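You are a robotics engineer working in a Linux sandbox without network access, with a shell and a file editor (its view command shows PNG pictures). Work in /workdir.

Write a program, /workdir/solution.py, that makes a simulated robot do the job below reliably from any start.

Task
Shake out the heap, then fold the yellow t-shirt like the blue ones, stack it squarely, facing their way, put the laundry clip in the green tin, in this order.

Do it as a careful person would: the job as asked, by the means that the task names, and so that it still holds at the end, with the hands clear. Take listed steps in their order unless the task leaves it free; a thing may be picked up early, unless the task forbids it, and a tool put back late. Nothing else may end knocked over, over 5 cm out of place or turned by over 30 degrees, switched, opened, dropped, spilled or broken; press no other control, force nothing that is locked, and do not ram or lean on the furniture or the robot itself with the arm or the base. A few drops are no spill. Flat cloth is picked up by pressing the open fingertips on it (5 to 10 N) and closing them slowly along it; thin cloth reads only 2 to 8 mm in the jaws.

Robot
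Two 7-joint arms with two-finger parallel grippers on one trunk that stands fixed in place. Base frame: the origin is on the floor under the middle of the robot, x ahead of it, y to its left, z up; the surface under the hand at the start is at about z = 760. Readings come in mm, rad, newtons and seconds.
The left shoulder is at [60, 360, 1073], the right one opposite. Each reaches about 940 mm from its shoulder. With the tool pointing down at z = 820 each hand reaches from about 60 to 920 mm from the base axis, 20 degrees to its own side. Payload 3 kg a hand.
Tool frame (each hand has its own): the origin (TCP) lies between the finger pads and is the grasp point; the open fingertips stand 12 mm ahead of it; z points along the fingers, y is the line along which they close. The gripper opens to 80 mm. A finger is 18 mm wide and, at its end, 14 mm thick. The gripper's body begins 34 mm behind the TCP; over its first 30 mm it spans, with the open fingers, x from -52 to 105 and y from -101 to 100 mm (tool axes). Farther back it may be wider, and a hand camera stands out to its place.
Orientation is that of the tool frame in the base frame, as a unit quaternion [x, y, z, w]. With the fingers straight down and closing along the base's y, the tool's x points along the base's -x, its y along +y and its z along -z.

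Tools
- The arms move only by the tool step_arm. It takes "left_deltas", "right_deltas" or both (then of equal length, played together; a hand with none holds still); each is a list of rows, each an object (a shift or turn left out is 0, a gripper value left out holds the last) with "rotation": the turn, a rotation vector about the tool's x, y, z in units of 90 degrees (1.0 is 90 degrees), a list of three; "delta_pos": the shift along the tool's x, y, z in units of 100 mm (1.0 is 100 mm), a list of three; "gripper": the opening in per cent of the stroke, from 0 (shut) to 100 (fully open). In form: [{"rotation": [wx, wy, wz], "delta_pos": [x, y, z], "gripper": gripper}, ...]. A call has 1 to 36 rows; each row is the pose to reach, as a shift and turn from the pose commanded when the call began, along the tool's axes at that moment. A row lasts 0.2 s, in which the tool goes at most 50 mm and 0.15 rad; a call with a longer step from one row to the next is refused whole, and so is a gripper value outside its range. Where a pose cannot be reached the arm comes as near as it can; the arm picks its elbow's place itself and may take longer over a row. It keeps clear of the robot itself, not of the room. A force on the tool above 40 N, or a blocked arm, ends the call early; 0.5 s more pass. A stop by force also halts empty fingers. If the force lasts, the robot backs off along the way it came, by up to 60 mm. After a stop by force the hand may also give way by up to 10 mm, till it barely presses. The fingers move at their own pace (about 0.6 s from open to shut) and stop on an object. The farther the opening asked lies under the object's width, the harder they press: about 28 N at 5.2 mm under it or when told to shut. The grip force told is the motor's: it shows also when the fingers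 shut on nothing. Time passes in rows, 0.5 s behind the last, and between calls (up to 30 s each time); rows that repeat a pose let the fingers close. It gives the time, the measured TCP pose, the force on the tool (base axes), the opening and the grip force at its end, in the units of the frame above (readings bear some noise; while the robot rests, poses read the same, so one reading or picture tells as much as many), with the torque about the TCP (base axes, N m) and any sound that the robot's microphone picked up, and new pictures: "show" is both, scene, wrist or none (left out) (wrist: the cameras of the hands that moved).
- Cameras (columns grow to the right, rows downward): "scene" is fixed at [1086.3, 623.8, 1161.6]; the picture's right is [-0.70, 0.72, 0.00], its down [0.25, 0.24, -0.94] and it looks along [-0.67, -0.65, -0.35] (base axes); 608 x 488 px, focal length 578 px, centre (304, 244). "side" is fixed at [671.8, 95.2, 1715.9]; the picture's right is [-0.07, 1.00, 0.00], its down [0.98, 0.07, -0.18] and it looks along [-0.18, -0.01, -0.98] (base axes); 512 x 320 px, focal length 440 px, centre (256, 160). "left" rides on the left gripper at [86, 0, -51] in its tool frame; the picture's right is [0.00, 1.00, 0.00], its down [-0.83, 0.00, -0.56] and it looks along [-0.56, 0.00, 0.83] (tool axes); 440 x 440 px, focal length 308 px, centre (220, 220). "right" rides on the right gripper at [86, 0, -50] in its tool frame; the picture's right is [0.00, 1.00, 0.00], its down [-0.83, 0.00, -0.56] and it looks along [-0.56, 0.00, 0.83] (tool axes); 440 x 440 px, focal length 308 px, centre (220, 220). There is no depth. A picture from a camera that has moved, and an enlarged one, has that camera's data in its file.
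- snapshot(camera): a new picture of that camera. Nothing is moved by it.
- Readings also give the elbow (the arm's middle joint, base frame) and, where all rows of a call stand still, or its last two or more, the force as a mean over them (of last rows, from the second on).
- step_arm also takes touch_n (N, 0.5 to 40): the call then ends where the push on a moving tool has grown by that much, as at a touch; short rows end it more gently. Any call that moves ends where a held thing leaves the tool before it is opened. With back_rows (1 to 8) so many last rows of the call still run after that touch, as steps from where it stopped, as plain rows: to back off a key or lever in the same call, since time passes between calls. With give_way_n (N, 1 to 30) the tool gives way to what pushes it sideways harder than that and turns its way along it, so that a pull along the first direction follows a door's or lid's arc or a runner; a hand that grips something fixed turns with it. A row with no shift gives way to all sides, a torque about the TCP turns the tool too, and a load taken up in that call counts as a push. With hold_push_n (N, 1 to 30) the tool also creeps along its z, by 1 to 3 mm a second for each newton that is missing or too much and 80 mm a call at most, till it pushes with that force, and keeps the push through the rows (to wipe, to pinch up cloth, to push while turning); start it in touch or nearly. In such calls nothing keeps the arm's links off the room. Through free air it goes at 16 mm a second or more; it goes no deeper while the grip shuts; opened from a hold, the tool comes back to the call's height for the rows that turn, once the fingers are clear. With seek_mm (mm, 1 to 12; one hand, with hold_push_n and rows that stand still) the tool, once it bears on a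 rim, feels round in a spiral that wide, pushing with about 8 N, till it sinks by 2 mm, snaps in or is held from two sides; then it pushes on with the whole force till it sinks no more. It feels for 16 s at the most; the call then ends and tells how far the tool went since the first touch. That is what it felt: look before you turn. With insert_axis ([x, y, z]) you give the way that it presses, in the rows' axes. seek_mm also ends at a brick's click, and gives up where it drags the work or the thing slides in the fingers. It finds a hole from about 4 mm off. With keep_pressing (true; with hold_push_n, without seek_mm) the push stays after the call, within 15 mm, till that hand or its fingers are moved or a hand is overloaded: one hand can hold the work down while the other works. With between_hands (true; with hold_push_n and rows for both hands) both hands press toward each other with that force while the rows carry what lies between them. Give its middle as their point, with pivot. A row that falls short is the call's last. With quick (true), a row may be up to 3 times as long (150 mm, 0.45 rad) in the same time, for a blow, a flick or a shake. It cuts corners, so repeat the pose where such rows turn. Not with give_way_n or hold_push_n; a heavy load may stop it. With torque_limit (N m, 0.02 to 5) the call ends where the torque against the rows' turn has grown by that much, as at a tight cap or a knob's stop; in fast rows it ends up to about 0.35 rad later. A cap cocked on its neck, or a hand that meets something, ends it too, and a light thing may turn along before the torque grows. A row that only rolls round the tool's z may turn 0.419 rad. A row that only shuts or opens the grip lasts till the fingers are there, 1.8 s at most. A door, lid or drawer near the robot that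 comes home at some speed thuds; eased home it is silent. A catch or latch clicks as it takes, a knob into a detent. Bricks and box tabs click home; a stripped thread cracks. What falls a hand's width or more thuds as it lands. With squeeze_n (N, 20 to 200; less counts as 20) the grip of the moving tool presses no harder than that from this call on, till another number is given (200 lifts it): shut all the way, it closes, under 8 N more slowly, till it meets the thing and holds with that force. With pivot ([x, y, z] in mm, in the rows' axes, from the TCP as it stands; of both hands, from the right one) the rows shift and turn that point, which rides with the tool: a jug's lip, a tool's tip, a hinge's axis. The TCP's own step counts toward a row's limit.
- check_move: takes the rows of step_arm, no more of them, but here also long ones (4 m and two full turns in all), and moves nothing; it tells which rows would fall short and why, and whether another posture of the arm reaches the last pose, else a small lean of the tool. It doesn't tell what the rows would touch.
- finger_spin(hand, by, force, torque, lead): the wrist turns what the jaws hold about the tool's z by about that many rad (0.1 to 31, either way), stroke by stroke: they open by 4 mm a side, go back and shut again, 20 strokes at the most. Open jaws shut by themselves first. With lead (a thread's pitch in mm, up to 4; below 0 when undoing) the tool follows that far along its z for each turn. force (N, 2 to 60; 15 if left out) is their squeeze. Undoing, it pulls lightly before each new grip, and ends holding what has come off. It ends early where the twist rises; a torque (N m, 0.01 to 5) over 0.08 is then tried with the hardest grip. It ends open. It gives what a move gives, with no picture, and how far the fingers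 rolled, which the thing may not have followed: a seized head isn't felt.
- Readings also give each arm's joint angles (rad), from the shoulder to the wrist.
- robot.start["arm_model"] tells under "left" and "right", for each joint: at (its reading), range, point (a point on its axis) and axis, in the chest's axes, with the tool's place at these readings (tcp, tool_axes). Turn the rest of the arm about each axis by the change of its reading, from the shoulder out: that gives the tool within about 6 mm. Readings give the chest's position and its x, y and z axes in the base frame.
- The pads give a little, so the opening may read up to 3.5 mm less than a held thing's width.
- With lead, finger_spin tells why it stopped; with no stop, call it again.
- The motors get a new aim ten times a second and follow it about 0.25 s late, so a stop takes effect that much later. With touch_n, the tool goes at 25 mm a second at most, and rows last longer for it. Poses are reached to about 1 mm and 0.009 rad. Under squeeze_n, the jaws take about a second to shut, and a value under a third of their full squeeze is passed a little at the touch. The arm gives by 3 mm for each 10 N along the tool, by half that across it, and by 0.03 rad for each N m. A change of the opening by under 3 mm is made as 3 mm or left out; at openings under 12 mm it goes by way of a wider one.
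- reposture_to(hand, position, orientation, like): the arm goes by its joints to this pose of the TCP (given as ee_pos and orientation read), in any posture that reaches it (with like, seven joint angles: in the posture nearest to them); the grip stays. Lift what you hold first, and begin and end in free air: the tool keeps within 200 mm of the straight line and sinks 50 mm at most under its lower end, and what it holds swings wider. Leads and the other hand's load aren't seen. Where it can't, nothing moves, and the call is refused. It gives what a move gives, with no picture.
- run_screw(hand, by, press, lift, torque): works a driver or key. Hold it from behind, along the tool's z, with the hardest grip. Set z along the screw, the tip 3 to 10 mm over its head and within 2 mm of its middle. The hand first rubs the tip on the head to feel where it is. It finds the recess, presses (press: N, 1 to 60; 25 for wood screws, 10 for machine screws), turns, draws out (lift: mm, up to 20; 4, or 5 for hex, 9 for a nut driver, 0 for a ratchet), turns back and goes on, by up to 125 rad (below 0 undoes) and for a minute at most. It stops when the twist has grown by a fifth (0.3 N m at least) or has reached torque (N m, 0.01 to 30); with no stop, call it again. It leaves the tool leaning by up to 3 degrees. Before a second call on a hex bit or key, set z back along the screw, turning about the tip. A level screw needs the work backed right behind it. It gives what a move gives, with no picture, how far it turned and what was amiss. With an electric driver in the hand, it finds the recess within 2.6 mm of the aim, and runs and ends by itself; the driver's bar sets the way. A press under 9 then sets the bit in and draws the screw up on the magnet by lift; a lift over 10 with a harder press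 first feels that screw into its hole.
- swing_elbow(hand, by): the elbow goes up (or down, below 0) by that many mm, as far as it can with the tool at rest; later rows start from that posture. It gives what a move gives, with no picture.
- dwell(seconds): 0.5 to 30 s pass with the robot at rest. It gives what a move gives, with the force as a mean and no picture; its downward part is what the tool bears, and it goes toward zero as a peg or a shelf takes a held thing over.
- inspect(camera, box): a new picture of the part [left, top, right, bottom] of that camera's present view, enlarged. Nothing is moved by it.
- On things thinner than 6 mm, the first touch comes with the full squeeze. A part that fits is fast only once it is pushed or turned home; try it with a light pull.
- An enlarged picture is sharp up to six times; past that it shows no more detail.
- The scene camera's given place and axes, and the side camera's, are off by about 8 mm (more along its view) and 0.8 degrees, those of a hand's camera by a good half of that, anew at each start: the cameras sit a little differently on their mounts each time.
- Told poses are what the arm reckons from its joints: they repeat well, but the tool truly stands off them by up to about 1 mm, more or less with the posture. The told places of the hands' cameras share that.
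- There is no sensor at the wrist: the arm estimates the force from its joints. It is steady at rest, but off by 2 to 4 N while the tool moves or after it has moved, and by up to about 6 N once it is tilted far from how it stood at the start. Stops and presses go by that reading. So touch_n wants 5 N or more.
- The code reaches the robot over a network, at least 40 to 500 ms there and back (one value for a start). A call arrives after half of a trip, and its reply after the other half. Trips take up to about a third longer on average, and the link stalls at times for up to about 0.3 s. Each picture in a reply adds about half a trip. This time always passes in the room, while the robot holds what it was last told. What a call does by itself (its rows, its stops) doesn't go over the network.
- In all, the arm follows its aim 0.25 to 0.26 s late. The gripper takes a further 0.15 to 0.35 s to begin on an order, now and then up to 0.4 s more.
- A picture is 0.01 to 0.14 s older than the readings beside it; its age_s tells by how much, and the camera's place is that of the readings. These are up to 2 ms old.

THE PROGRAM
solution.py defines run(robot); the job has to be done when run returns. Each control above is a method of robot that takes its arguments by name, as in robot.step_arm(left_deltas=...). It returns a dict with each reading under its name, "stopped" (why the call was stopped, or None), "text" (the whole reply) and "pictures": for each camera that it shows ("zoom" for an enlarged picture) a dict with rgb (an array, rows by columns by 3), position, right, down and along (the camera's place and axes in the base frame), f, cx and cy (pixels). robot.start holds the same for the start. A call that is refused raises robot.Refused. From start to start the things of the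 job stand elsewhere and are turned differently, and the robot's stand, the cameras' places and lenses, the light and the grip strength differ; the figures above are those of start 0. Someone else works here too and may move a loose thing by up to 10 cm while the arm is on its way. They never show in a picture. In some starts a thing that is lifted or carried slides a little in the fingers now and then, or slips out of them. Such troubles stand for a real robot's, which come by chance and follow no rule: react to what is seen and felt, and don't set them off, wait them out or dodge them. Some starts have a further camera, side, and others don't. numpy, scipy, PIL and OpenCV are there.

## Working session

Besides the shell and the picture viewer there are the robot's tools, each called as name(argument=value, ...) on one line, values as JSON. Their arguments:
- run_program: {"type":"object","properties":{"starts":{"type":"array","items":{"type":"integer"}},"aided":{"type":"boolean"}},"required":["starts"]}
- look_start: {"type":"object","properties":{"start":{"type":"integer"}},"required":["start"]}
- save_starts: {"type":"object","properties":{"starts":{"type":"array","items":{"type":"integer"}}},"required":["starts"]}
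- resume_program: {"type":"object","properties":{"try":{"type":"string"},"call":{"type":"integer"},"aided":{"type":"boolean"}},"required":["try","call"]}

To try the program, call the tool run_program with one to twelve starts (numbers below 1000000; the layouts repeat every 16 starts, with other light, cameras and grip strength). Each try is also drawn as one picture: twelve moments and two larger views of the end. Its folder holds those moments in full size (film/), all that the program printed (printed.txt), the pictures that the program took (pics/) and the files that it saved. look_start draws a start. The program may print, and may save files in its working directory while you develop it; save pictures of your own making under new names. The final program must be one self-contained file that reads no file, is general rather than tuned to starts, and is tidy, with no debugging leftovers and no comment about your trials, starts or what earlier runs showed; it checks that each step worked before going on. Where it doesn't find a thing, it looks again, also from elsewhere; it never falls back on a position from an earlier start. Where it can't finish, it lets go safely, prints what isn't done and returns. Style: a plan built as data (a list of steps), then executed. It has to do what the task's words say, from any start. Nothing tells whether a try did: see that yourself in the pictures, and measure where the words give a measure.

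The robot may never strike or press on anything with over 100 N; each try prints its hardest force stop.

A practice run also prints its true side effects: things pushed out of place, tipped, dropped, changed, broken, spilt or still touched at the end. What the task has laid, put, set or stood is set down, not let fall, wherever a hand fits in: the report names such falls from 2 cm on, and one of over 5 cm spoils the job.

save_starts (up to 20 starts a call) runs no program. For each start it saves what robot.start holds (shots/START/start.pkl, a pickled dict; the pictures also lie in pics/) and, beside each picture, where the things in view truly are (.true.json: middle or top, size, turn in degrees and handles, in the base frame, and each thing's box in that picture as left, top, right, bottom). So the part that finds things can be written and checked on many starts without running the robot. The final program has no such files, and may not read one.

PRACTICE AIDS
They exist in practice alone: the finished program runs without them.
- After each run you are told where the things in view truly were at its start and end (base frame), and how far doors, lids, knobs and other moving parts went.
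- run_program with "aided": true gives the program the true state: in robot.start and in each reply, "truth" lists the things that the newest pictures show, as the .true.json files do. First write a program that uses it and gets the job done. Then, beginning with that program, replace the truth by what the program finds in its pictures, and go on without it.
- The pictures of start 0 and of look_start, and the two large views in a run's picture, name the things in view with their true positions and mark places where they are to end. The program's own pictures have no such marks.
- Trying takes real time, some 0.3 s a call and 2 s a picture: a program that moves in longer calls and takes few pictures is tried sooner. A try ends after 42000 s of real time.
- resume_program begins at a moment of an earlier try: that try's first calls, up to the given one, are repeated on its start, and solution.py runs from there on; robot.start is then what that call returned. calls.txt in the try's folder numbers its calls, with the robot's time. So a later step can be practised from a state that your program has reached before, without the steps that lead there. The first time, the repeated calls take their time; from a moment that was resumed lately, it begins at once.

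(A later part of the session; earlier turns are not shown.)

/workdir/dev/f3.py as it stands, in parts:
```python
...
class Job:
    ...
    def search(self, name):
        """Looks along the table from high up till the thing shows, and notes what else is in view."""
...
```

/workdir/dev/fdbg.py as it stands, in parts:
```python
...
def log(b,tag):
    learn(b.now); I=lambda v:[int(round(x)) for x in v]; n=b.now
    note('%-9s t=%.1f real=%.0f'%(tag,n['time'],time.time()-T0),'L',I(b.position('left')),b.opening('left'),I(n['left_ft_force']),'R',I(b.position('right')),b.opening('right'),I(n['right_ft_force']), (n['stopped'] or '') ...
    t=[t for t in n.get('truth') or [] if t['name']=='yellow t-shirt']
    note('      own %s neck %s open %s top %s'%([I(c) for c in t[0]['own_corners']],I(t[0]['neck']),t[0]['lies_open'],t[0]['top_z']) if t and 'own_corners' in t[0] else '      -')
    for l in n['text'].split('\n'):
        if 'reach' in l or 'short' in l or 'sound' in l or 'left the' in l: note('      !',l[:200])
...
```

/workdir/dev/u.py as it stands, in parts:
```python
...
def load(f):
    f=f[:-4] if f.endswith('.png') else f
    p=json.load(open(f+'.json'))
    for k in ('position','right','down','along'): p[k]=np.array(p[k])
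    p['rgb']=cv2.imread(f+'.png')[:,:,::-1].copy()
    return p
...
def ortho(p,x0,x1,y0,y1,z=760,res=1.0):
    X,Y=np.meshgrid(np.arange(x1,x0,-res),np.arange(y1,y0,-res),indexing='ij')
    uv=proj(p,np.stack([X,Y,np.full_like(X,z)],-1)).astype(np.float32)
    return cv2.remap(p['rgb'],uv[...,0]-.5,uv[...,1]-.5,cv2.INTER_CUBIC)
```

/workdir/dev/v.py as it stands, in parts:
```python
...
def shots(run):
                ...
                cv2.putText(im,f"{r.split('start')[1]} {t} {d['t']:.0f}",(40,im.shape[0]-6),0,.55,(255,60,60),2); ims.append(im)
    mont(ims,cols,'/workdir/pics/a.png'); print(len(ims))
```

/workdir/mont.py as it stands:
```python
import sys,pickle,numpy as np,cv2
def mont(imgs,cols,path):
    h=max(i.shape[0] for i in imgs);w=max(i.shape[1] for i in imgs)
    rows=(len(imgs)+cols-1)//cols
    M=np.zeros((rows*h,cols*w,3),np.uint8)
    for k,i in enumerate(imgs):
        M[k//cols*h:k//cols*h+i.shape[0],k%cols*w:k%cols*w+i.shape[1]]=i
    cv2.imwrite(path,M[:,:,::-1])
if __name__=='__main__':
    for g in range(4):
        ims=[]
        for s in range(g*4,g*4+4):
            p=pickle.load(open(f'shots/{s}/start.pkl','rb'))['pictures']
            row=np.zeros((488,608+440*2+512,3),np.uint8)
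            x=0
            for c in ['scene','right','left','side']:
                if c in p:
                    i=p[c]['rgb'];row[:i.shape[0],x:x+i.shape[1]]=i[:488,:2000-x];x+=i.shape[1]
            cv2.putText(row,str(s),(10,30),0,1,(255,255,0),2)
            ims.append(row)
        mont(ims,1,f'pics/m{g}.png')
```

View /workdir/runs/017_start0/film.png

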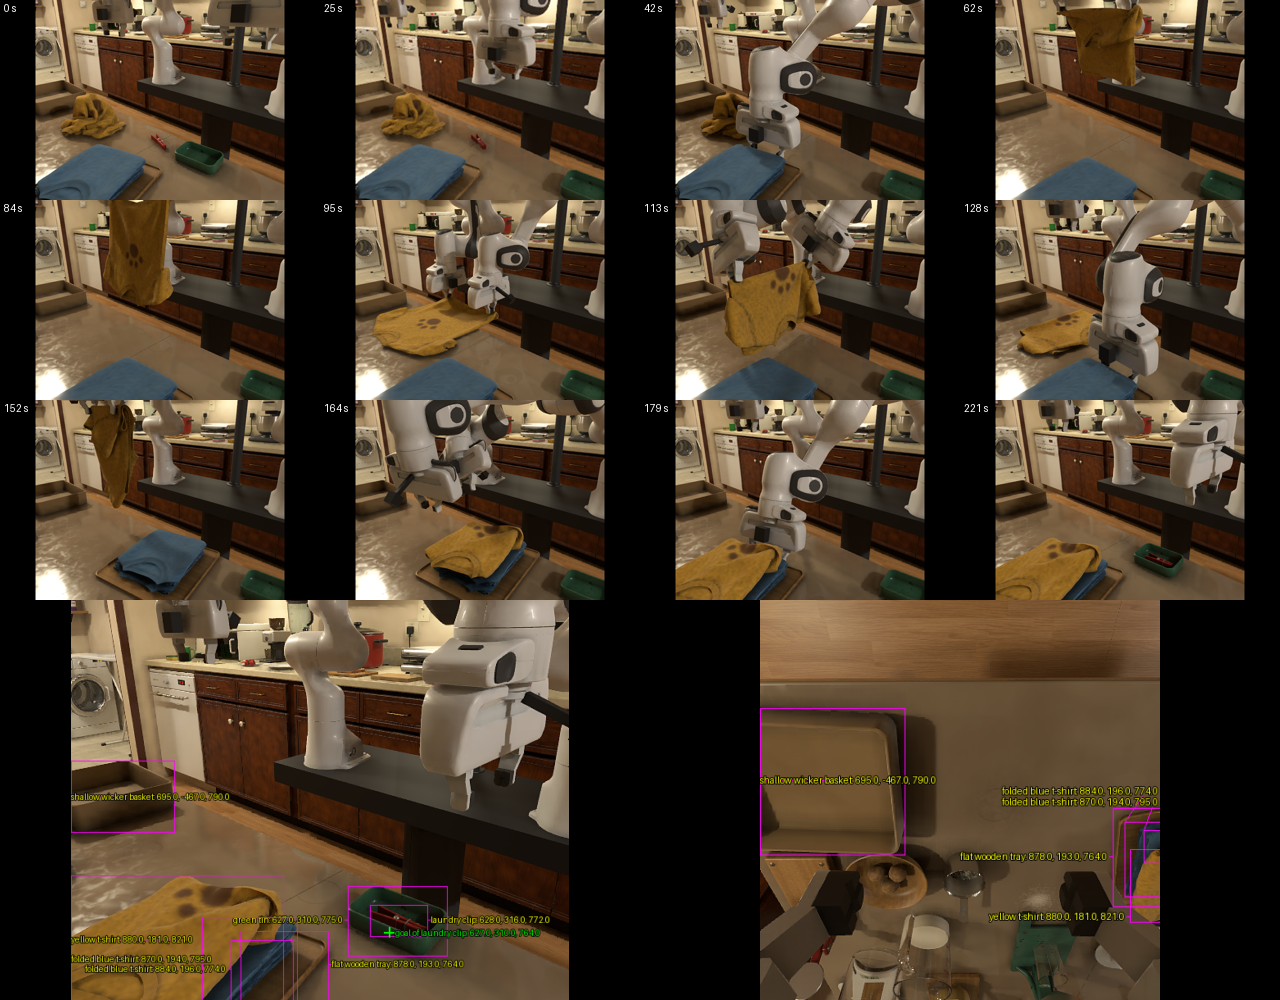

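```bash
cd /workdir && for s in 1 2 3 4 5 8 9 10 11 12 15; do echo "== $s $(head -1 runs/017_start$s/log.txt)"; grep -E "TROUBLE|FAIL|      !" runs/017_start$s/log.txt | cut -c1-210; done; for s in 0 1 5 10 12 15; do grep -A2 "TRUE {'name': 'yellow" runs/017_start$s/log.txt | cut -c1-420 | sed "s/'//g; s/\.0//g"; done
```

```text
== 1 var 50
== 2 var 50
apex FAIL t=147.3 real=3652 L [760, 225, 1081] 6.6 [-2, 3, -1] R [613, 187, 1096] 4.6 [3, 2, -2] 
      ! right hand out of reach, approached as far as the arm can: row 4 (row 4: joint 1 at its end (1 is at the shoulder); short by 19.0 mm and 0.0 rad)
TROUBLE a hand did not get where it was sent
.recover FAIL t=149.5 real=3731 L [761, 226, 1116] 6.6 [-2, 1, -2] R [613, 186, 1115] 4.6 [1, 2, -1] 
      ! right hand out of reach, approached as far as the arm can: row 1 (row 1: joint 1 at its end (1 is at the shoulder); short by 9.0 mm and 0.0 rad)
.recover FAIL t=153.3 real=3891 L [687, 179, 1138] 6.6 [-1, 2, -4] R [635, 50, 1136] 4.6 [1, 1, 0] 
      ! right hand out of reach, approached as far as the arm can: row 15 (row 15: joint 1 at its end (1 is at the shoulder); short by 18.0 mm and 0.157 rad)
== 3 var 35
TROUBLE the shirt's front does not show
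TROUBLE the left hand holds no cloth
TROUBLE the left hand holds no cloth
TROUBLE the left hand holds no cloth
== 4 var 35
hang FAIL t=46.2 real=1075 L [520, 302, 1166] 0.0 [0, 0, -1] R [521, -83, 1165] 4.5 [2, 1, 0] stopped in row 9 (left hand): the held thing left the tool; the commanded pose is now the measured one
      ! stopped in row 9 (left hand): the held thing left the tool; the commanded pose is now the measured one
TROUBLE stopped in row 9 (left hand): the held thing left the tool; the commanded pose is now the measured one
TROUBLE the right hand holds no cloth
slid FAIL t=145.0 real=3949 L [604, 291, 774] 79.9 [0, -1, 1] R [560, -119, 1096] 79.9 [1, 2, -1] stopped in row 16 (left hand): the force on the tool passed its limit at 52 N (the readings are from after the
TROUBLE stopped in row 16 (left hand): the force on the tool passed its limit at 52 N (the readings are from after the stop); the commanded pose is now the measured one
over FAIL t=164.1 real=4026 L [745, 93, 929] 59.9 [0, 1, 1] R [736, -71, 945] 59.9 [0, 0, 0] 
      ! right hand out of reach, approached as far as the arm can: row 2 (row 2: joint 1 at its end (1 is at the shoulder); short by 24.0 mm and 0.017 rad)
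TROUBLE a hand did not get where it was sent
TROUBLE the tray does not go where it should
TROUBLE the tray does not go where it should
== 5 var 50
== 8 var 50
TROUBLE the shirt is not in view
TROUBLE the shirt is not in view
TROUBLE the shirt is not in view
TROUBLE the shirt is not in view
== 9 var 50
apex FAIL t=163.0 real=3856 L [747, 216, 1084] 6.8 [-1, 0, -1] R [605, 191, 1089] 4.9 [0, 0, -2] 
      ! right hand out of reach, approached as far as the arm can: row 4 (row 4: joint 1 at its end (1 is at the shoulder); short by 8.0 mm and 0.0 rad)
TROUBLE a hand did not get where it was sent
.recover FAIL t=164.4 real=3902 L [747, 216, 1115] 6.8 [-2, -1, -2] R [606, 189, 1109] 4.9 [1, 1, 0] 
      ! right hand out of reach, approached as far as the arm can: row 1 (row 1: joint 1 at its end (1 is at the shoulder); short by 10.0 mm and 0.0 rad)
.carry_clip FAIL t=205.6 real=4333 L [634, 627, 772] 49.5 [-1, -2, 2] R [557, -186, 1102] 79.9 [0, -3, -2] stopped in row 4 (left hand): the force on the tool passed its limit at 40 N (the readings are from aft
TROUBLE stopped in row 4 (left hand): the force on the tool passed its limit at 40 N (the readings are from after the stop); the commanded pose is now the measured one
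== 10 var 35
slid FAIL t=128.4 real=3230 L [566, 254, 774] 79.8 [-1, 3, 6] R [560, -136, 1098] 79.6 [1, -1, 0] stopped in row 17 (left hand): the force on the tool passed its limit at 85 N (the readings are from after the
TROUBLE stopped in row 17 (left hand): the force on the tool passed its limit at 85 N (the readings are from after the stop); the commanded pose is now the measured one
TROUBLE the tray does not go where it should
TROUBLE the tray does not go where it should
TROUBLE the clip is not in the fingers
== 11 var 35
TROUBLE the clip is not in the fingers
over rim FAIL t=134.2 real=3077 L [577, 225, 782] 80.0 [1, 0, 1] R [562, -180, 1096] 80.0 [0, -2, 1] stopped in row 7 (left hand): the force on the tool passed its limit at 40 N (the readings are from after the
TROUBLE stopped in row 7 (left hand): the force on the tool passed its limit at 40 N (the readings are from after the stop); the commanded pose is now the measured one
apex FAIL t=167.1 real=3826 L [776, 226, 1102] 7.8 [-1, -1, 0] R [622, 182, 1109] 6.8 [3, -1, 0] 
      ! right hand out of reach, approached as far as the arm can: row 3 (row 3: joint 1 at its end (1 is at the shoulder); short by 10.0 mm and 0.0 rad)
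TROUBLE a hand did not get where it was sent
      ! right hand out of reach, approached as far as the arm can: row 2 (row 2: joint 1 at its end (1 is at the shoulder); short by 20.0 mm and 0.0 rad)
.carry_clip FAIL t=209.3 real=4346 L [639, 426, 781] 17.7 [0, 0, 0] R [558, -168, 1098] 80.0 [2, 1, 1] stopped in row 15 (left hand): the force on the tool passed its limit at 40 N (the readings are from after 
TROUBLE stopped in row 15 (left hand): the force on the tool passed its limit at 40 N (the readings are from after the stop); the commanded pose is now the measured one
TROUBLE the tin is not in view
TROUBLE the tin is not in view
== 12 var 35
slid FAIL t=121.8 real=3166 L [562, 232, 773] 80.0 [1, 0, 2] R [559, -179, 1096] 80.0 [0, 1, 1] stopped in row 10 (left hand): the force on the tool passed its limit at 98 N (the readings are from after the
TROUBLE stopped in row 10 (left hand): the force on the tool passed its limit at 98 N (the readings are from after the stop); the commanded pose is now the measured one
TROUBLE the clip is not in the fingers
== 15 var 50
over rim FAIL t=155.8 real=3494 L [570, 206, 781] 80.1 [0, 0, 2] R [560, -194, 1096] 80.1 [1, 0, 0] stopped in row 7 (left hand): the force on the tool passed its limit at 40 N (the readings are from after the 
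TROUBLE stopped in row 7 (left hand): the force on the tool passed its limit at 40 N (the readings are from after the stop); the commanded pose is now the measured one
TROUBLE the tray is not in view
TROUBLE the tray is not in view
   TRUE {name: yellow t-shirt, centre: [699, 228, 821], corners: [[803, 314, 819], [595, 296, 839], [622, 136, 820], [815, 153, 822]], top_z: 857, own_corners: [[774, 239, 807], [810, 205, 806], [729, 249, 817], [687, 187, 806]], lies_open: 0.26, neck: [807, 259, 812]}
   TRUE {name: folded blue t-shirt, centre: [691, 242, 795], size: [189, 229, 21], yaw: -78, tilt: 0, foot_top_z: [785, 806]}
   TRUE {name: folded blue t-shirt, centre: [704, 242, 774], size: [189, 229, 21], yaw: -81, tilt: 0, foot_top_z: [762, 786]}
   TRUE {name: yellow t-shirt, centre: [687, 255, 818], corners: [[775, 359, 819], [574, 328, 832], [614, 158, 834], [811, 190, 817]], top_z: 850, own_corners: [[758, 265, 807], [797, 209, 797], [701, 277, 814], [687, 221, 810]], lies_open: 0.27, neck: [800, 271, 812]}
   TRUE {name: folded blue t-shirt, centre: [683, 267, 795], size: [189, 229, 21], yaw: -79, tilt: 0, foot_top_z: [785, 806]}
   TRUE {name: folded blue t-shirt, centre: [697, 268, 774], size: [189, 229, 21], yaw: -82, tilt: 0, foot_top_z: [762, 786]}
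   TRUE {name: yellow t-shirt, centre: [718, 230, 821], corners: [[817, 319, 817], [617, 293, 831], [635, 137, 834], [828, 162, 810]], top_z: 854, own_corners: [[810, 241, 804], [805, 225, 812], [711, 253, 819], [748, 212, 810]], lies_open: 0.25, neck: [832, 237, 807]}
   TRUE {name: folded blue t-shirt, centre: [690, 246, 795], size: [189, 229, 21], yaw: -79, tilt: 0, foot_top_z: [785, 806]}
   TRUE {name: folded blue t-shirt, centre: [703, 247, 774], size: [189, 229, 21], yaw: -82, tilt: 0, foot_top_z: [762, 786]}
   TRUE {name: yellow t-shirt, centre: [711, 272, 818], corners: [[783, 387, 813], [590, 333, 823], [648, 165, 833], [843, 232, 819]], top_z: 845, own_corners: [[790, 286, 807], [821, 263, 800], [716, 299, 815], [727, 240, 806]], lies_open: 0.27, neck: [821, 298, 808]}
   TRUE {name: folded blue t-shirt, centre: [692, 283, 795], size: [189, 229, 21], yaw: -70, tilt: 0, foot_top_z: [785, 806]}
   TRUE {name: folded blue t-shirt, centre: [707, 284, 774], size: [189, 229, 21], yaw: -75, tilt: 0, foot_top_z: [762, 786]}
   TRUE {name: yellow t-shirt, centre: [699, 245, 820], corners: [[807, 334, 811], [602, 314, 828], [606, 153, 827], [827, 191, 808]], top_z: 852, own_corners: [[777, 253, 807], [779, 248, 808], [687, 261, 819], [737, 213, 807]], lies_open: 0.27, neck: [815, 236, 804]}
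   TRUE {name: folded blue t-shirt, centre: [690, 260, 795], size: [189, 229, 21], yaw: -79, tilt: 0, foot_top_z: [785, 806]}
   TRUE {name: folded blue t-shirt, centre: [704, 261, 774], size: [189, 229, 21], yaw: -82, tilt: 0, foot_top_z: [762, 786]}
   TRUE {name: yellow t-shirt, centre: [693, 216, 820], corners: [[771, 315, 806], [584, 291, 831], [608, 124, 832], [817, 154, 824]], top_z: 858, own_corners: [[764, 248, 807], [766, 226, 807], [700, 233, 822], [713, 194, 807]], lies_open: 0.27, neck: [811, 225, 805]}
   TRUE {name: folded blue t-shirt, centre: [691, 230, 795], size: [189, 229, 21], yaw: -78, tilt: 0, foot_top_z: [785, 806]}
   TRUE {name: folded blue t-shirt, centre: [705, 231, 774], size: [189, 229, 21], yaw: -81, tilt: 0, foot_top_z: [762, 786]}
```

```bash
cd /workdir/dev && cat t3.py | head -30; cat u.py; python3 - <<'E'
from u import *
import v
ims=[]
for s in (0,1,5,10,12,15):
    S=v.shots(f'/workdir/runs/017_start{s}'); K=[x for x in S if x[0]['tag']=='look']
    d,g=K[-1]; y=(d['L'][1]+d['R'][1])/2
    for h in ('left','right'):
        im=np.clip(ortho(load(g[h]),540,880,y-170,y+170,820,1.05)*1.4,0,255).astype(np.uint8); cv2.putText(im,f'{s} {h}',(5,15),0,.5,(255,255,255)); ims.append(im)
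mont(ims,4,'/workdir/pics/a.png')
E
```

```text
from u import *
import re,ast
def parse(run):
    L=open(run+'/log.txt').read().split('\n'); out=[]
    for i,l in enumerate(L):
        m=re.match(r'(\S.*?)\s+t=([\d.]+)',l)
        if m:
            d={'tag':m.group(1),'t':float(m.group(2))}
            d['L']=ast.literal_eval(re.search(r'L (\[.*?\])',l).group(1)); d['R']=ast.literal_eval(re.search(r'R (\[.*?\])',l).group(1))
            if 'own' in L[i+1]:
                d['own']=ast.literal_eval(re.search(r'own (\[\[.*?\]\])',L[i+1]).group(1)); d['neck']=ast.literal_eval(re.search(r'neck (\[.*?\])',L[i+1]).group(1))
            out.append(d)
    return out
if __name__=='__main__':
  for name,tag,idx in (('a','line',0),('b','look',1)):
    ims=[]
    for s in (0,1,2,3,5,8,9,10,12):
        run=f'/workdir/runs/005_start{s}'; P=parse(run)
        d=[p for p in P if p['tag']==tag][idx]
        best=None
        for f in glob.glob(run+'/pics/*t.json'):
            p=json.load(open(f)); h='L' if 'left' in f else 'R'
            if d[h][2]<1000: continue
            e=np.linalg.norm(np.array(p['position'])-d[h]-np.array([0,86 if h=='L' else -86,51]))
            if best is None or e<best[0]: best=(e,f)
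        p=load(best[1][:-5]); im=np.clip(p['rgb']*1.3,0,255).astype(np.uint8)
        for n,c in zip(('H1','H2','S1','S2','N'),d['own']+[d['neck']]):
            u,v=proj(p,c).astype(int); cv2.circle(im,(u,v),3,(0,255,255),-1); cv2.putText(im,n,(u+3,v),0,.45,(255,255,255))
        cv2.putText(im,str(s),(5,20),0,.7,(255,0,0),2); ims.append(im[:380])
    mont(ims,5,f'/workdir/pics/{name}.png')
import json,glob,pickle,cv2,numpy as np,sys
sys.path.insert(0,'/workdir')
from mont import mont
def load(f):
    f=f[:-4] if f.endswith('.png') else f
    p=json.load(open(f+'.json'))
    for k in ('position','right','down','along'): p[k]=np.array(p[k])
    p['rgb']=cv2.imread(f+'.png')[:,:,::-1].copy()
    return p
def start(s): return pickle.load(open(f'/workdir/shots/{s}/start.pkl','rb'))
def things(s):
    T={}
    for f in glob.glob(f'/workdir/shots/{s}/pics/*.true.json'):
        for t in json.load(open(f))['things']: T[t['name']]=t
    return T
def proj(p,P):
    d=np.asarray(P,float)-p['position']; z=d@p['along']
    return np.stack([p['cx']+p['f']*(d@p['right'])/z,p['cy']+p['f']*(d@p['down'])/z],-1)
def ortho(p,x0,x1,y0,y1,z=760,res=1.0):
    X,Y=np.meshgrid(np.arange(x1,x0,-res),np.arange(y1,y0,-res),indexing='ij')
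    uv=proj(p,np.stack([X,Y,np.full_like(X,z)],-1)).astype(np.float32)
    return cv2.remap(p['rgb'],uv[...,0]-.5,uv[...,1]-.5,cv2.INTER_CUBIC)
```

View /workdir/pics/a.png

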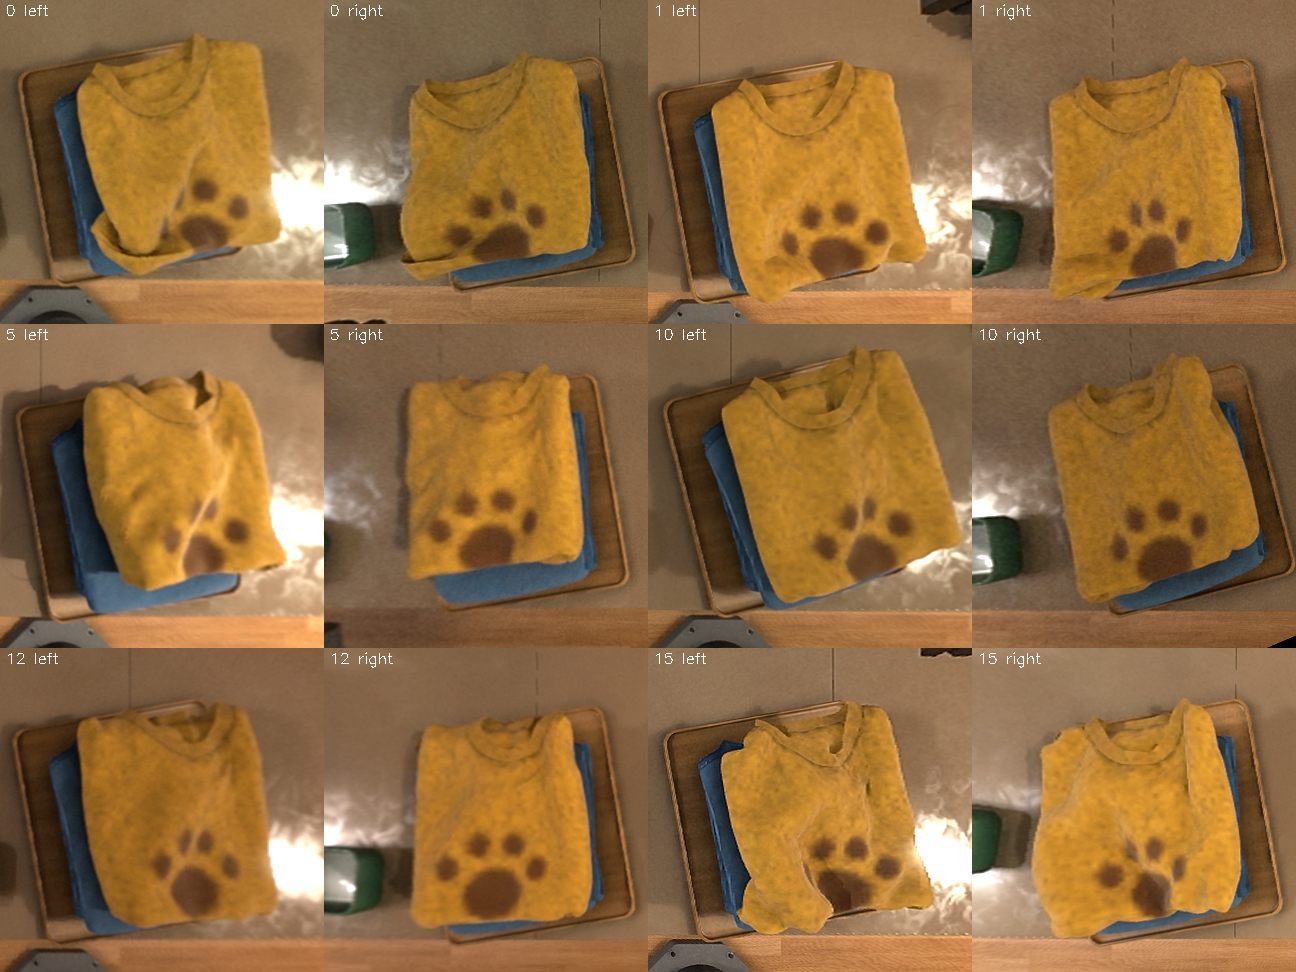

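```bash
cd /workdir/dev && cat > lg.py <<'E'
# lg.py run start t0 t1 [own] : compact log
import sys,re
run,s,t0,t1=sys.argv[1],sys.argv[2],float(sys.argv[3]),float(sys.argv[4]); own=len(sys.argv)>5
t=0; last=''
for l in open(f'/workdir/runs/{run}_start{s}/log.txt'):
    m=re.search(r' t=([\d.]+)',l)
    if m: t=float(m.group(1))
    if not t0<=t<=t1: continue
    l=l.rstrip()
    if l.startswith('      own'):
        if not own or l==last: continue
        last=l
    if l=='      -' or 'score' in l or 'TRUE' in l: continue
    l=re.sub(r'real=\d+ ','',l); l=re.sub(r'Place\(centre=array\(\[(.*?), +0\. *\]\), yaw=(-?\d+)\.?\d*\)',r'(\1 @\2)',l); l=l.replace(', ',',').replace('  ',' ')
    print(l[:170])
E
python3 lg.py 017 12 108 140; echo; python3 lg.py 017 10 115 150; echo; python3 lg.py 017 4 128 160
```

```text
.fold_across t=108.2 L [518,-115,922] 40.6 [0,1,-2] R [783,-117,922] 40.2 [0,0,-1]
.part   t=109.6 L [520,54,982] 40.6 [0,0,0] R [782,-287,983] 40.2 [-1,1,0]
look   t=112.1 L [678,151,1074] 80.0 [-1,0,0] R [676,-179,1076] 80.0 [-1,1,0]
paw ( 638.7,-121. @90) 0.88
STEP bring the pile near
.peer   t=115.0 L [652,264,964] 80.0 [1,1,2] R [559,-178,1096] 80.0 [-1,0,0]
  seen tray [844.9 260.7] 0.0 err [ 0.9 -0.3] 0.0
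over rim t=117.4 L [708,261,785] 80.0 [0,1,0] R [559,-178,1096] 80.0 [-2,1,0]
.slide_tray t=118.8 L [709,261,781] 80.0 [-8,2,20] R [558,-179,1096] 80.0 [-2,1,-1]
slid FAIL t=121.8 L [562,232,773] 80.0 [1,0,2] R [559,-179,1096] 80.0 [0,1,1] stopped in row 10 (left hand): the force on the tool passed its limit at 98 N (the readings 
TROUBLE stopped in row 10 (left hand): the force on the tool passed its limit at 98 N (the readings are from after the stop); the commanded pose is now the measured one
.recover t=123.7 L [562,232,910] 44.9 [0,1,0] R [559,-179,1095] 44.9 [0,1,0]
STEP bring the pile near
.peer   t=125.6 L [655,260,969] 80.0 [0,1,0] R [559,-178,1095] 80.0 [-2,0,1]
  seen tray [714.9 258.7] 10.5 err [ 4.9 -1.3] 0.5
over rim t=128.1 L [580,234,790] 80.0 [1,1,1] R [559,-179,1096] 80.0 [-1,1,-1]
.slide_tray t=129.5 L [581,233,782] 80.0 [-5,2,16] R [559,-179,1096] 80.0 [-1,1,-1]
slid   t=130.5 L [566,232,781] 80.0 [6,2,19] R [559,-179,1096] 80.0 [-1,1,0]
.slide_tray t=131.9 L [554,231,852] 80.0 [1,1,-1] R [560,-179,1095] 80.0 [0,1,0]
.peer   t=133.6 L [503,240,960] 80.0 [1,0,-1] R [559,-179,1096] 80.0 [-1,0,0]
  seen tray [698.7 256.6] 10.2 err [ 1.7 -1.4] 0.2
STEP fold the shirt onto the pile
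look   t=136.5 L [676,134,1069] 80.0 [1,1,-1] R [678,-195,1076] 80.0 [-1,0,-1]
paw ( 641.1,-118.8 @90) 0.84
half ( 647.1,-112.8 @97) -42.0
pinch {'left': (716.2, 46.8 @-83),'right': ( 736.6,-120. @97)} {'left': 15,'right': 8}
over   t=139.0 L [711,47,779] 60.1 [1,1,4] R [736,-122,783] 60.1 [-1,0,-2]

look   t=116.3 L [682,194,1076] 80.0 [0,1,0] R [680,-135,1077] 79.6 [0,0,1]
paw (644.7,-84.9 @90) 0.85
STEP bring the pile near
.peer   t=119.4 L [698,388,965] 80.0 [0,1,0] R [559,-136,1098] 79.6 [1,-1,1]
  seen tray [886. 379.] 0.0 err [1. 3.] 0.0
over rim t=122.2 L [749,378,786] 80.0 [0,1,0] R [560,-136,1098] 79.6 [2,-1,0]
.slide_tray t=123.9 L [750,378,781] 79.8 [-10,1,21] R [559,-136,1098] 79.6 [1,-1,0]
slid FAIL t=128.4 L [566,254,774] 79.8 [-1,3,6] R [560,-136,1098] 79.6 [1,-1,0] stopped in row 17 (left hand): the force on the tool passed its limit at 85 N (the reading
TROUBLE stopped in row 17 (left hand): the force on the tool passed its limit at 85 N (the readings are from after the stop); the commanded pose is now the measured one
.recover t=130.7 L [566,255,910] 44.9 [1,1,1] R [560,-136,1098] 44.7 [0,-1,0]
STEP bring the pile near
.peer   t=133.2 L [696,380,968] 80.0 [2,1,-1] R [560,-136,1098] 79.6 [1,0,-1]
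.peer   t=135.3 L [693,381,1119] 80.0 [1,1,0] R [560,-135,1098] 79.6 [0,0,-1]
.peer   t=137.7 L [567,332,1119] 80.0 [1,0,2] R [560,-136,1098] 79.6 [-1,-1,-1]
.peer   t=140.0 L [527,264,968] 80.0 [1,1,0] R [560,-139,1098] 79.6 [0,-1,-1]
  seen tray [716. 284.] 9.5 err [1. 3.] -0.5
over rim t=142.9 L [581,263,789] 80.0 [1,1,2] R [559,-138,1098] 79.6 [1,-2,-1]
.slide_tray t=144.6 L [582,263,781] 80.0 [-5,0,14] R [559,-138,1098] 79.6 [1,-2,-1]
slid   t=145.8 L [569,258,781] 80.0 [5,2,21] R [559,-138,1098] 79.6 [2,-2,-1]
.slide_tray t=147.4 L [557,257,852] 80.0 [0,1,1] R [560,-138,1098] 79.6 [1,-1,-1]
.peer   t=148.9 L [508,263,961] 80.0 [0,1,0] R [559,-138,1099] 79.6 [1,-1,-1]

.fold_across t=129.3 L [780,-56,920] 40.3 [1,2,0] R [529,-56,921] 40.1 [1,-1,-1]
.part   t=130.7 L [781,114,981] 40.3 [2,1,-1] R [529,-226,982] 40.1 [3,2,-2]
look   t=133.8 L [677,211,1076] 79.9 [-2,1,0] R [676,-119,1076] 79.9 [1,1,0]
paw (656.8,-61.5 @90) 0.92
STEP bring the pile near
.peer   t=137.1 L [635,434,966] 79.9 [-1,2,1] R [560,-119,1096] 79.9 [1,1,-3]
  seen tray [831. 434.] 0.0 err [ 2. -2.] 0.0
over rim t=139.7 L [694,435,787] 79.9 [0,0,0] R [560,-119,1096] 79.9 [0,1,-3]
.slide_tray t=141.3 L [695,435,781] 79.7 [-10,-1,21] R [559,-119,1097] 79.9 [1,1,-3]
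slid FAIL t=145.0 L [604,291,774] 79.9 [0,-1,1] R [560,-119,1096] 79.9 [1,2,-1] stopped in row 16 (left hand): the force on the tool passed its limit at 52 N (the reading
TROUBLE stopped in row 16 (left hand): the force on the tool passed its limit at 52 N (the readings are from after the stop); the commanded pose is now the measured one
.recover t=147.0 L [604,291,909] 45.0 [0,1,0] R [560,-119,1096] 45.0 [1,1,-2]
STEP bring the pile near
.peer   t=148.8 L [641,434,969] 79.9 [1,1,0] R [560,-120,1096] 79.9 [1,0,-1]
  seen tray [759. 328.] 11.2 err [3. 1.] 0.2
over rim t=151.5 L [625,301,789] 79.9 [0,2,0] R [560,-119,1097] 79.9 [2,0,-2]
.slide_tray t=153.2 L [626,301,781] 79.9 [-8,1,18] R [559,-120,1097] 79.9 [2,0,-2]
slid   t=155.1 L [568,283,781] 79.9 [6,-1,23] R [559,-120,1097] 79.9 [1,1,-1]
.slide_tray t=156.7 L [554,282,848] 79.9 [0,1,0] R [560,-119,1096] 79.9 [1,0,-2]
.peer   t=158.2 L [504,290,958] 79.9 [1,2,0] R [560,-119,1096] 79.9 [2,-1,-2]
  seen tray [704.8 311.5] 10.5 err [2.8 1.5] 0.5
STEP fold the shirt onto the pile
```

```bash
cd /workdir/dev && python3 v.py 017 "over rim,slid" scene 4 1.7 4,10,12
```

```text
54
```

```bash
cd /workdir/dev && python3 lg.py 017 10 178 262 | grep -vE "^\.peer|^\.slide_tray" | cut -c1-75; echo; python3 lg.py 017 4 164 215 | grep -vE "^\.peer|^\.slide_tray" | cut -c1-75; echo; python3 lg.py 017 15 140 225 | grep -vE "^\.slide_tray" | cut -c1-75; echo;  python3 lg.py 017 11 120 146 | cut -c1-75
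```

```text
turned  t=180.7 L [777,231,1160] 6.9 [-1,0,0] R [628,196,1155] 2.4 [1,-1,0]
apex   t=183.7 L [749,338,980] 6.9 [-1,-1,1] R [602,301,976] 2.4 [2,-1,-2]
laid   t=186.8 L [777,230,831] 7.0 [0,2,4] R [629,191,826] 2.4 [0,1,1]
released t=190.2 L [784,198,931] 30.1 [1,-1,-1] R [636,159,926] 30.4 [1,0,-
.part   t=192.1 L [785,368,991] 30.1 [2,0,1] R [636,-10,988] 30.4 [2,0,0]
look   t=195.3 L [704,455,1075] 80.0 [0,0,-1] R [702,125,1071] 79.6 [2,1,0]
STEP slide the pile back
  seen tray [704.7 289.1] 14.5 err [1.7 2.1] 0.5
over rim t=201.7 L [568,255,785] 80.0 [0,1,1] R [558,-133,1093] 79.6 [-1,-2
slid   t=207.6 L [754,383,779] 80.0 [-2,-6,21] R [557,-134,1094] 79.6 [0,-1
  seen tray [900. 357.] -10.5 err [3. 4.] -0.5
over rim t=214.3 L [760,388,781] 80.0 [-2,2,8] R [557,-133,1093] 79.6 [0,-2
slid   t=217.2 L [750,388,779] 80.0 [3,-4,19] R [557,-133,1093] 79.6 [0,-2,
  seen tray [898. 361.] -11.2 err [4. 6.] -0.2
over rim t=223.3 L [756,392,780] 80.0 [-2,1,6] R [558,-133,1093] 79.6 [1,-1
slid   t=226.1 L [747,391,778] 79.3 [-3,3,20] R [557,-133,1094] 79.6 [1,-1,
  seen tray [900. 361.] -10.5 err [2. 7.] -0.5
over rim t=232.3 L [760,386,781] 80.0 [-3,1,8] R [558,-133,1093] 79.6 [2,0,
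slid   t=235.3 L [750,385,779] 80.0 [1,1,20] R [557,-133,1093] 79.6 [1,0,0]
  seen tray [904. 359.] -10.5 err [4. 5.] -0.5
over rim t=241.3 L [763,385,781] 80.0 [-2,3,7] R [558,-133,1093] 79.6 [2,0,
slid   t=244.2 L [751,385,779] 80.0 [6,0,18] R [558,-133,1093] 79.6 [2,0,1]
TROUBLE the tray does not go where it should
.recover t=247.9 L [726,388,900] 45.0 [2,1,1] R [558,-133,1093] 44.5 [3,0,0
STEP slide the pile back
  seen tray [904. 359.] -10.5 err [2. 5.] -0.5
over rim t=252.2 L [760,386,780] 80.0 [-1,3,4] R [558,-133,1093] 79.6 [2,0,
slid   t=255.1 L [749,386,775] 80.0 [6,-1,15] R [557,-134,1093] 79.6 [1,1,0
  seen tray [906. 359.] -9.8 err [2. 5.] 0.2
over rim t=261.3 L [763,384,780] 80.0 [1,1,0] R [557,-133,1093] 79.6 [1,0,0

over FAIL t=164.1 L [745,93,929] 59.9 [0,1,1] R [736,-71,945] 59.9 [0,0,0]
   ! right hand out of reach,approached as far as the arm can: row 2 (row 2
TROUBLE a hand did not get where it was sent
.recover t=165.8 L [745,93,929] 45.0 [0,0,0] R [736,-73,945] 45.0 [0,-1,0]
STEP slide the pile back
  seen tray [704.8 309.5] 9.5 err [ 2.8 -0.5] -0.5
over rim t=171.1 L [564,285,790] 79.9 [0,1,0] R [560,-108,1100] 79.9 [1,1,0
slid   t=176.3 L [693,429,778] 79.9 [0,-7,20] R [559,-108,1100] 79.9 [1,-2,
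  seen tray [835. 400.] -12.0 err [ 1. -1.] -1.0
over rim t=182.1 L [693,434,779] 79.9 [-5,2,8] R [560,-108,1100] 79.9 [1,-1
slid   t=184.8 L [684,434,778] 79.9 [-4,-2,19] R [559,-108,1101] 79.9 [0,1,
  seen tray [837. 402.] -12.8 err [2. 0.] -0.8
over rim t=190.9 L [697,437,780] 79.9 [-2,1,4] R [560,-108,1100] 79.9 [1,1,
slid   t=193.6 L [687,437,778] 79.9 [0,2,16] R [559,-108,1100] 79.9 [0,1,-2
  seen tray [839. 400.] -12.8 err [ 2. -2.] -0.8
over rim t=199.4 L [699,431,780] 79.9 [-4,2,4] R [560,-108,1100] 79.9 [1,0,
slid   t=202.2 L [687,431,778] 79.9 [0,-1,18] R [559,-108,1100] 79.9 [1,1,-
  seen tray [841. 402.] -12.8 err [2. 0.] -0.8
over rim t=208.3 L [700,435,780] 79.9 [-2,1,4] R [560,-107,1100] 79.9 [0,1,
slid   t=211.1 L [688,434,777] 79.9 [5,0,16] R [559,-108,1100] 79.9 [0,2,0]
TROUBLE the tray does not go where it should
.recover t=214.7 L [662,437,900] 45.0 [0,2,0] R [560,-108,1100] 45.0 [1,1,0
STEP slide the pile back

slid   t=140.6 L [574,202,773] 80.1 [16,3,22] R [560,-180,1096] 80.1 [0,-2,
.peer   t=143.8 L [511,208,969] 80.1 [0,0,0] R [560,-194,1097] 80.1 [2,-2,0
  seen tray [766.9 233.5] 10.5 err [ 2.9 -3.5] -0.5
over rim t=146.5 L [632,208,790] 80.1 [-1,1,1] R [560,-194,1096] 80.1 [2,-1
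slid   t=149.8 L [570,200,780] 79.6 [0,0,26] R [560,-194,1097] 80.1 [2,-2,-
.peer   t=152.9 L [509,209,959] 80.1 [0,-1,-1] R [561,-194,1097] 80.1 [2,-2
  seen tray [706.9 237.5] 13.5 err [3.9 0.5] -0.5
over rim FAIL t=155.8 L [570,206,781] 80.1 [0,0,2] R [560,-194,1096] 80.1 [
TROUBLE stopped in row 7 (left hand): the force on the tool passed its limi
.recover t=157.6 L [570,206,910] 45.0 [0,0,-1] R [560,-194,1096] 45.0 [1,-1
STEP bring the pile near
.peer   t=159.2 L [520,214,969] 79.8 [-1,1,-1] R [560,-193,1097] 80.1 [2,-1
  seen tray [708.9 235.5] 13.5 err [ 5.9 -1.5] -0.5
over rim t=161.9 L [576,204,790] 79.8 [0,0,0] R [560,-194,1096] 80.1 [2,-2,
slid   t=164.4 L [568,201,782] 79.8 [0,3,18] R [560,-194,1096] 80.1 [2,-2,-
.peer   t=167.6 L [508,206,961] 79.8 [0,0,0] R [561,-194,1096] 80.1 [2,-3,-
  seen tray [702.9 227.5] 10.5 err [ 5.9 -0.5] 0.5
STEP fold the shirt onto the pile
look   t=170.6 L [688,139,1071] 79.8 [-1,0,0] R [689,-191,1076] 80.1 [1,-2,
paw ( 651.3,-123.3 @85) 0.54
half ( 655.3,-115.3 @92) -32.0
pinch {'left': (738. , 37.7 @-88),'right': ( 743.5,-120.2 @92)} {'left': 1,
over   t=174.6 L [735,37,778] 59.8 [0,1,1] R [743,-120,782] 60.1 [2,-1,-1]
pinched  t=180.8 L [736,35,777] 7.3 [-1,1,10] R [744,-117,777] 7.3 [2,0,10]
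hang   t=183.9 L [652,46,1160] 7.0 [0,-1,0] R [654,-115,1160] 7.0 [2,1,0]
shaken  t=185.3 L [653,45,1160] 7.0 [-1,1,-1] R [655,-115,1159] 7.0 [2,-1,-
turned  t=189.6 L [776,166,1158] 6.8 [-1,0,0] R [622,135,1160] 6.8 [3,-1,-2
apex   t=192.5 L [752,289,980] 6.8 [-1,-1,1] R [597,257,981] 6.8 [2,-1,0]
laid   t=195.4 L [774,165,829] 7.0 [-1,1,3] R [618,134,830] 6.8 [2,-2,1]
released t=198.1 L [781,131,930] 29.9 [0,0,0] R [624,100,931] 29.6 [2,-1,0]
.part   t=199.9 L [780,302,990] 29.9 [0,-1,0] R [627,-69,991] 29.6 [1,-2,0]
look   t=202.3 L [702,395,1074] 80.1 [0,-1,-1] R [703,63,1073] 79.8 [-1,-2,
STEP slide the pile back
.peer   t=206.1 L [514,211,963] 80.1 [0,0,0] R [562,-192,1096] 79.8 [1,-2,-
.peer   t=208.2 L [509,229,1115] 80.1 [0,0,0] R [562,-192,1096] 79.8 [2,-1,
.peer   t=211.0 L [516,207,964] 80.1 [-1,-1,1] R [562,-196,1096] 79.8 [2,-1
.peer   t=213.1 L [511,225,1115] 80.1 [-1,0,-1] R [562,-195,1096] 79.8 [2,-
.peer   t=215.2 L [516,207,964] 80.1 [0,0,0] R [562,-196,1096] 79.8 [1,0,-1
TROUBLE the tray is not in view
.recover t=217.4 L [516,207,964] 45.0 [0,0,0] R [562,-196,1096] 45.0 [1,0,-
STEP slide the pile back
.peer   t=219.4 L [516,207,964] 80.1 [0,0,0] R [562,-196,1096] 79.8 [1,0,-1
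.peer   t=221.5 L [511,225,1114] 80.1 [-1,0,0] R [562,-196,1096] 79.8 [4,-2
.peer   t=223.5 L [516,207,964] 80.1 [0,-1,0] R [562,-196,1096] 79.8 [2,-1,

.peer   t=121.6 L [654,308,966] 80.0 [0,0,0] R [561,-180,1096] 80.0 [1,-1,1
  seen tray [847.9 316.3] 4.8 err [6.9 0.3] 0.8
over rim t=124.2 L [710,305,787] 80.0 [1,0,1] R [562,-180,1096] 80.0 [0,-1,
.slide_tray t=125.6 L [712,305,782] 80.0 [-8,1,18] R [561,-180,1096] 80.0 [
slid   t=128.8 L [575,219,781] 80.0 [7,0,25] R [561,-180,1096] 80.0 [0,1,1]
.slide_tray t=130.2 L [563,220,848] 80.0 [1,0,0] R [562,-180,1096] 80.0 [0,
.peer   t=131.6 L [513,229,957] 80.0 [0,1,0] R [562,-180,1096] 80.0 [2,0,1]
  seen tray [717. 254.] 12.8 err [ 4. -0.] 0.8
over rim FAIL t=134.2 L [577,225,782] 80.0 [1,0,1] R [562,-180,1096] 80.0 [
TROUBLE stopped in row 7 (left hand): the force on the tool passed its limi
.recover t=135.8 L [577,225,910] 45.0 [0,0,0] R [562,-180,1096] 45.0 [2,1,1
STEP bring the pile near
.peer   t=137.5 L [530,231,969] 80.0 [1,0,0] R [562,-180,1096] 80.0 [1,1,1]
  seen tray [719. 254.] 12.0 err [ 6. -0.] 0.0
over rim t=140.0 L [584,225,789] 80.0 [0,0,0] R [562,-180,1096] 80.0 [2,-1,
.slide_tray t=141.3 L [586,226,782] 80.0 [-7,1,18] R [561,-180,1096] 80.0 [
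slid   t=142.2 L [572,220,782] 80.0 [4,0,15] R [562,-180,1096] 80.0 [1,-1,2
.slide_tray t=143.5 L [562,219,854] 80.0 [1,1,0] R [562,-180,1096] 80.0 [2,
.peer   t=144.9 L [513,228,961] 80.0 [-1,0,0] R [561,-180,1096] 80.0 [3,0,0
  seen tray [707. 254.] 13.5 err [6. 2.] 0.5
STEP fold the shirt onto the pile
```

```bash
cd /workdir/dev && ls; cat e13.py 2>/dev/null | head -60; head -50 e14.py 2>/dev/null
```

```text
base.py
dbg.py
e1.py
e10.py
e11.py
e12.py
e2.py
e3.py
e4.py
e5.py
e6.py
e7.py
e8.py
e9.py
f1.py
f2.py
f3.py
fake.py
fake2.py
fdbg.py
geo.py
lg.py
t1.py
t10.py
t2.py
t3.py
t4.py
t5.py
t6.py
t7.py
t8.py
t9.py
u.py
v.py
vis.py
```

```bash
cd /workdir && ls runs | sed 's/_start.*//' | sort | uniq -c | tr '\n' ' '; grep -ln -i "rim\|tray" dev/e*.py; ls runs/013_start* -d runs/014_start* ; cat dev/e10.py | cut -c1-220 | head -60
```

```text
      1 002       1 003       4 004      10 005      12 006       1 007       1 008       1 009       4 010       1 011       1 012       6 013       1 014      11 015       8 016      12 017 dev/e10.py
dev/e11.py
dev/e5.py
dev/e6.py
dev/e7.py
dev/e8.py
dev/e9.py
runs/013_start1
runs/013_start10
runs/013_start15
runs/013_start4
runs/013_start6
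runs/013_start8
runs/014_start4

Z=np.array([0,0,1.]); X=np.array([1.,0,0]); Y=np.array([0,1.,0])
def flat(v): return np.array([v[0],v[1],0.])
def run(robot):
    b=Arms(robot); T={}
    G=Grid(480,1080,-400,700)
    free=lambda *w,**k: b.go(*w,step=90,turn=.3,quick=True,**k)
    def own():
        t=truth(b); return np.array(t['own_corners']),np.array(t['neck'])
    def learn():
        for t in b.now.get('truth') or []:
            T['low' if t['name']=='folded blue t-shirt' and t['centre'][2]<790 else t['name']]=t
    def close(hs,gap,F=7):
        b.go(*[{h:to(grip=g) for h in hs} for g in (gap,gap,0)],hold_push_n=F,show='none',tag='pinched')
    def pinch(P,gap,extra=0):
        at=lambda z:{h:to([g[0],g[1],z],g[2],g[3],gap) for h,g in P.items()}
        free(at(TABLE+150),{**at(TABLE+70),'step':45},{**at(TABLE+21+extra),'step':25},tag='over')
        close(P,gap)
    def view(tag,y=120,z=770,x=640):
        free({h:to(flat(b.aim[h])+Z*max(b.aim[h][2],900)) for h in HANDS},{'left':to([x,y,1080],0,0,80),'right':to([600,-280,1080],0,0,80)},show='both',tag=tag)
        learn(); pic=b.now['pictures']['left']
        return G.xy[G.warp(pic,yellow(pic)*255,z)>127]
    rim=-117
    pinch({'left':(606,267,-90,0),'right':(600,-78,90,-15)},36)
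    d=344; yh=rim+58
    at=lambda x,z,p=None:{'left':to([x,yh+d,z]),'right':to([x,yh,z],None,p)}
    b.go(at(600,830),at(600,980),at(490,1130),at(520,1070),at(490,1130),{'rows':1},step=80,turn=.3,quick=True,tag='hang')
    b.go({**at(490,880),'step':80},at(600,820),at(760,850),{**at(860,910),'step':35},step=50,quick=True,tag='dragged')
    b.go(at(800,945),at(755,940),step=30,tag='apex')
    b.go(at(590,795),{**at(574,782),'step':12},step=30,tag='laid')
    b.go({h:to(grip=24) for h in HANDS},{**at(564,800),'step':12},at(564,850),tag='released')
    M=view('strip')
    O,N=own(); k=np.sign(N[1]-O[:2,1].mean()); yf=N[1]-k*222
    xs=M[abs(M[:,1]-yf)<15,0]; x0,x1=xs.min(),xs.max(); note('strip',x0,x1,M[:,1].min(),M[:,1].max(),'fold',yf)
    near='left' if k>0 else 'right'; far=OTHER[near]

    xc=(x0+x1)/2; half=(x1-x0)/2-26
    def pair(x,y,z,t,pn,pf,skew=0,spread=0,tilt=(0,0),grip=None,half=half):
        a=np.radians(t)*SIDE[far]; u=np.array([np.cos(a),np.sin(a),0])*half; c=np.array([x,y,z]); tl=dict(zip(HANDS,tilt))
        return {near:to(c-u+Y*SIDE[near]*spread,(t+skew)*SIDE[far],pn,grip,tl[near]*SIDE[near]),far:to(c+u+Y*SIDE[far]*spread,(t-180)*SIDE[far],pf,grip,tl[far]*SIDE[far])}
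    free({h:to([620,yf+SIDE[h]*250,1000],-45*SIDE[h],0,60) for h in HANDS},tag='ready'); joints(b)
    yp=rim+122
    for pn,pf,sk in ((25,5,12),(30,5,12),(35,5,12),(35,5,20),(42,5,20),(50,5,20)):
        down=[pair(xc,yf,900,0,pn,pf,sk,150),pair(xc,yf,830,0,pn,pf,sk),pair(xc,yf,788,0,pn,pf,sk)]
        if check(b,f'down {pn} {pf} {sk}',*down,pair(xc,yf,775,0,pn,pf,sk),pair(xc-15,yf,1010,0,pn,pf,sk)): break
    down[2][near]['p']=down[2][near]['p']-X*5
    free(down[0],{**down[1],'step':45},{**down[2],'step':25},tag='over'); joints(b)
    close(HANDS,60,10)
    b.go(pair(xc,yf,800,0,pn,pf,sk),pair(xc-15,yf,1010,0,pn,pf,sk),step=35,show='both',tag='up'); joints(b)
    E={'left':25,'right':0}
    turn=[pair(xc-15,yf+(yp-yf)*k,1010,90*k,pn+(E[near]-pn)*k*k,pf+(E[far]-pf)*k,sk*(1-k)) for k in (.25,.5,.75,1)]
    check(b,'turn',*turn)
    b.go(*turn,step=30,show='both',tag='turned'); joints(b)
    S=lambda x,z,tilt=(0,0),g=None:pair(x,yp,z,90,E[near],E[far],0,0,tilt,g)
    way=[S(762,1005,(15,15)),S(760,972,(20,20)),S(562,800,(50,30)),{**S(532,776,(60,32)),'step':12}]
    check(b,'lay',*way)
    b.go(*way[:2],{'rows':1},step=30,show='both',tag='touch')
    b.go(*way[2:],step=30,show='both',tag='packet laid'); joints(b)
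    hold=b.aim['left'].copy(); back=-b.rot('left')[:,2]*55
    b.go({'left':to(grip=40)},{'left':to(hold[:3]+back),'step':15},show='both',tag='released')
```

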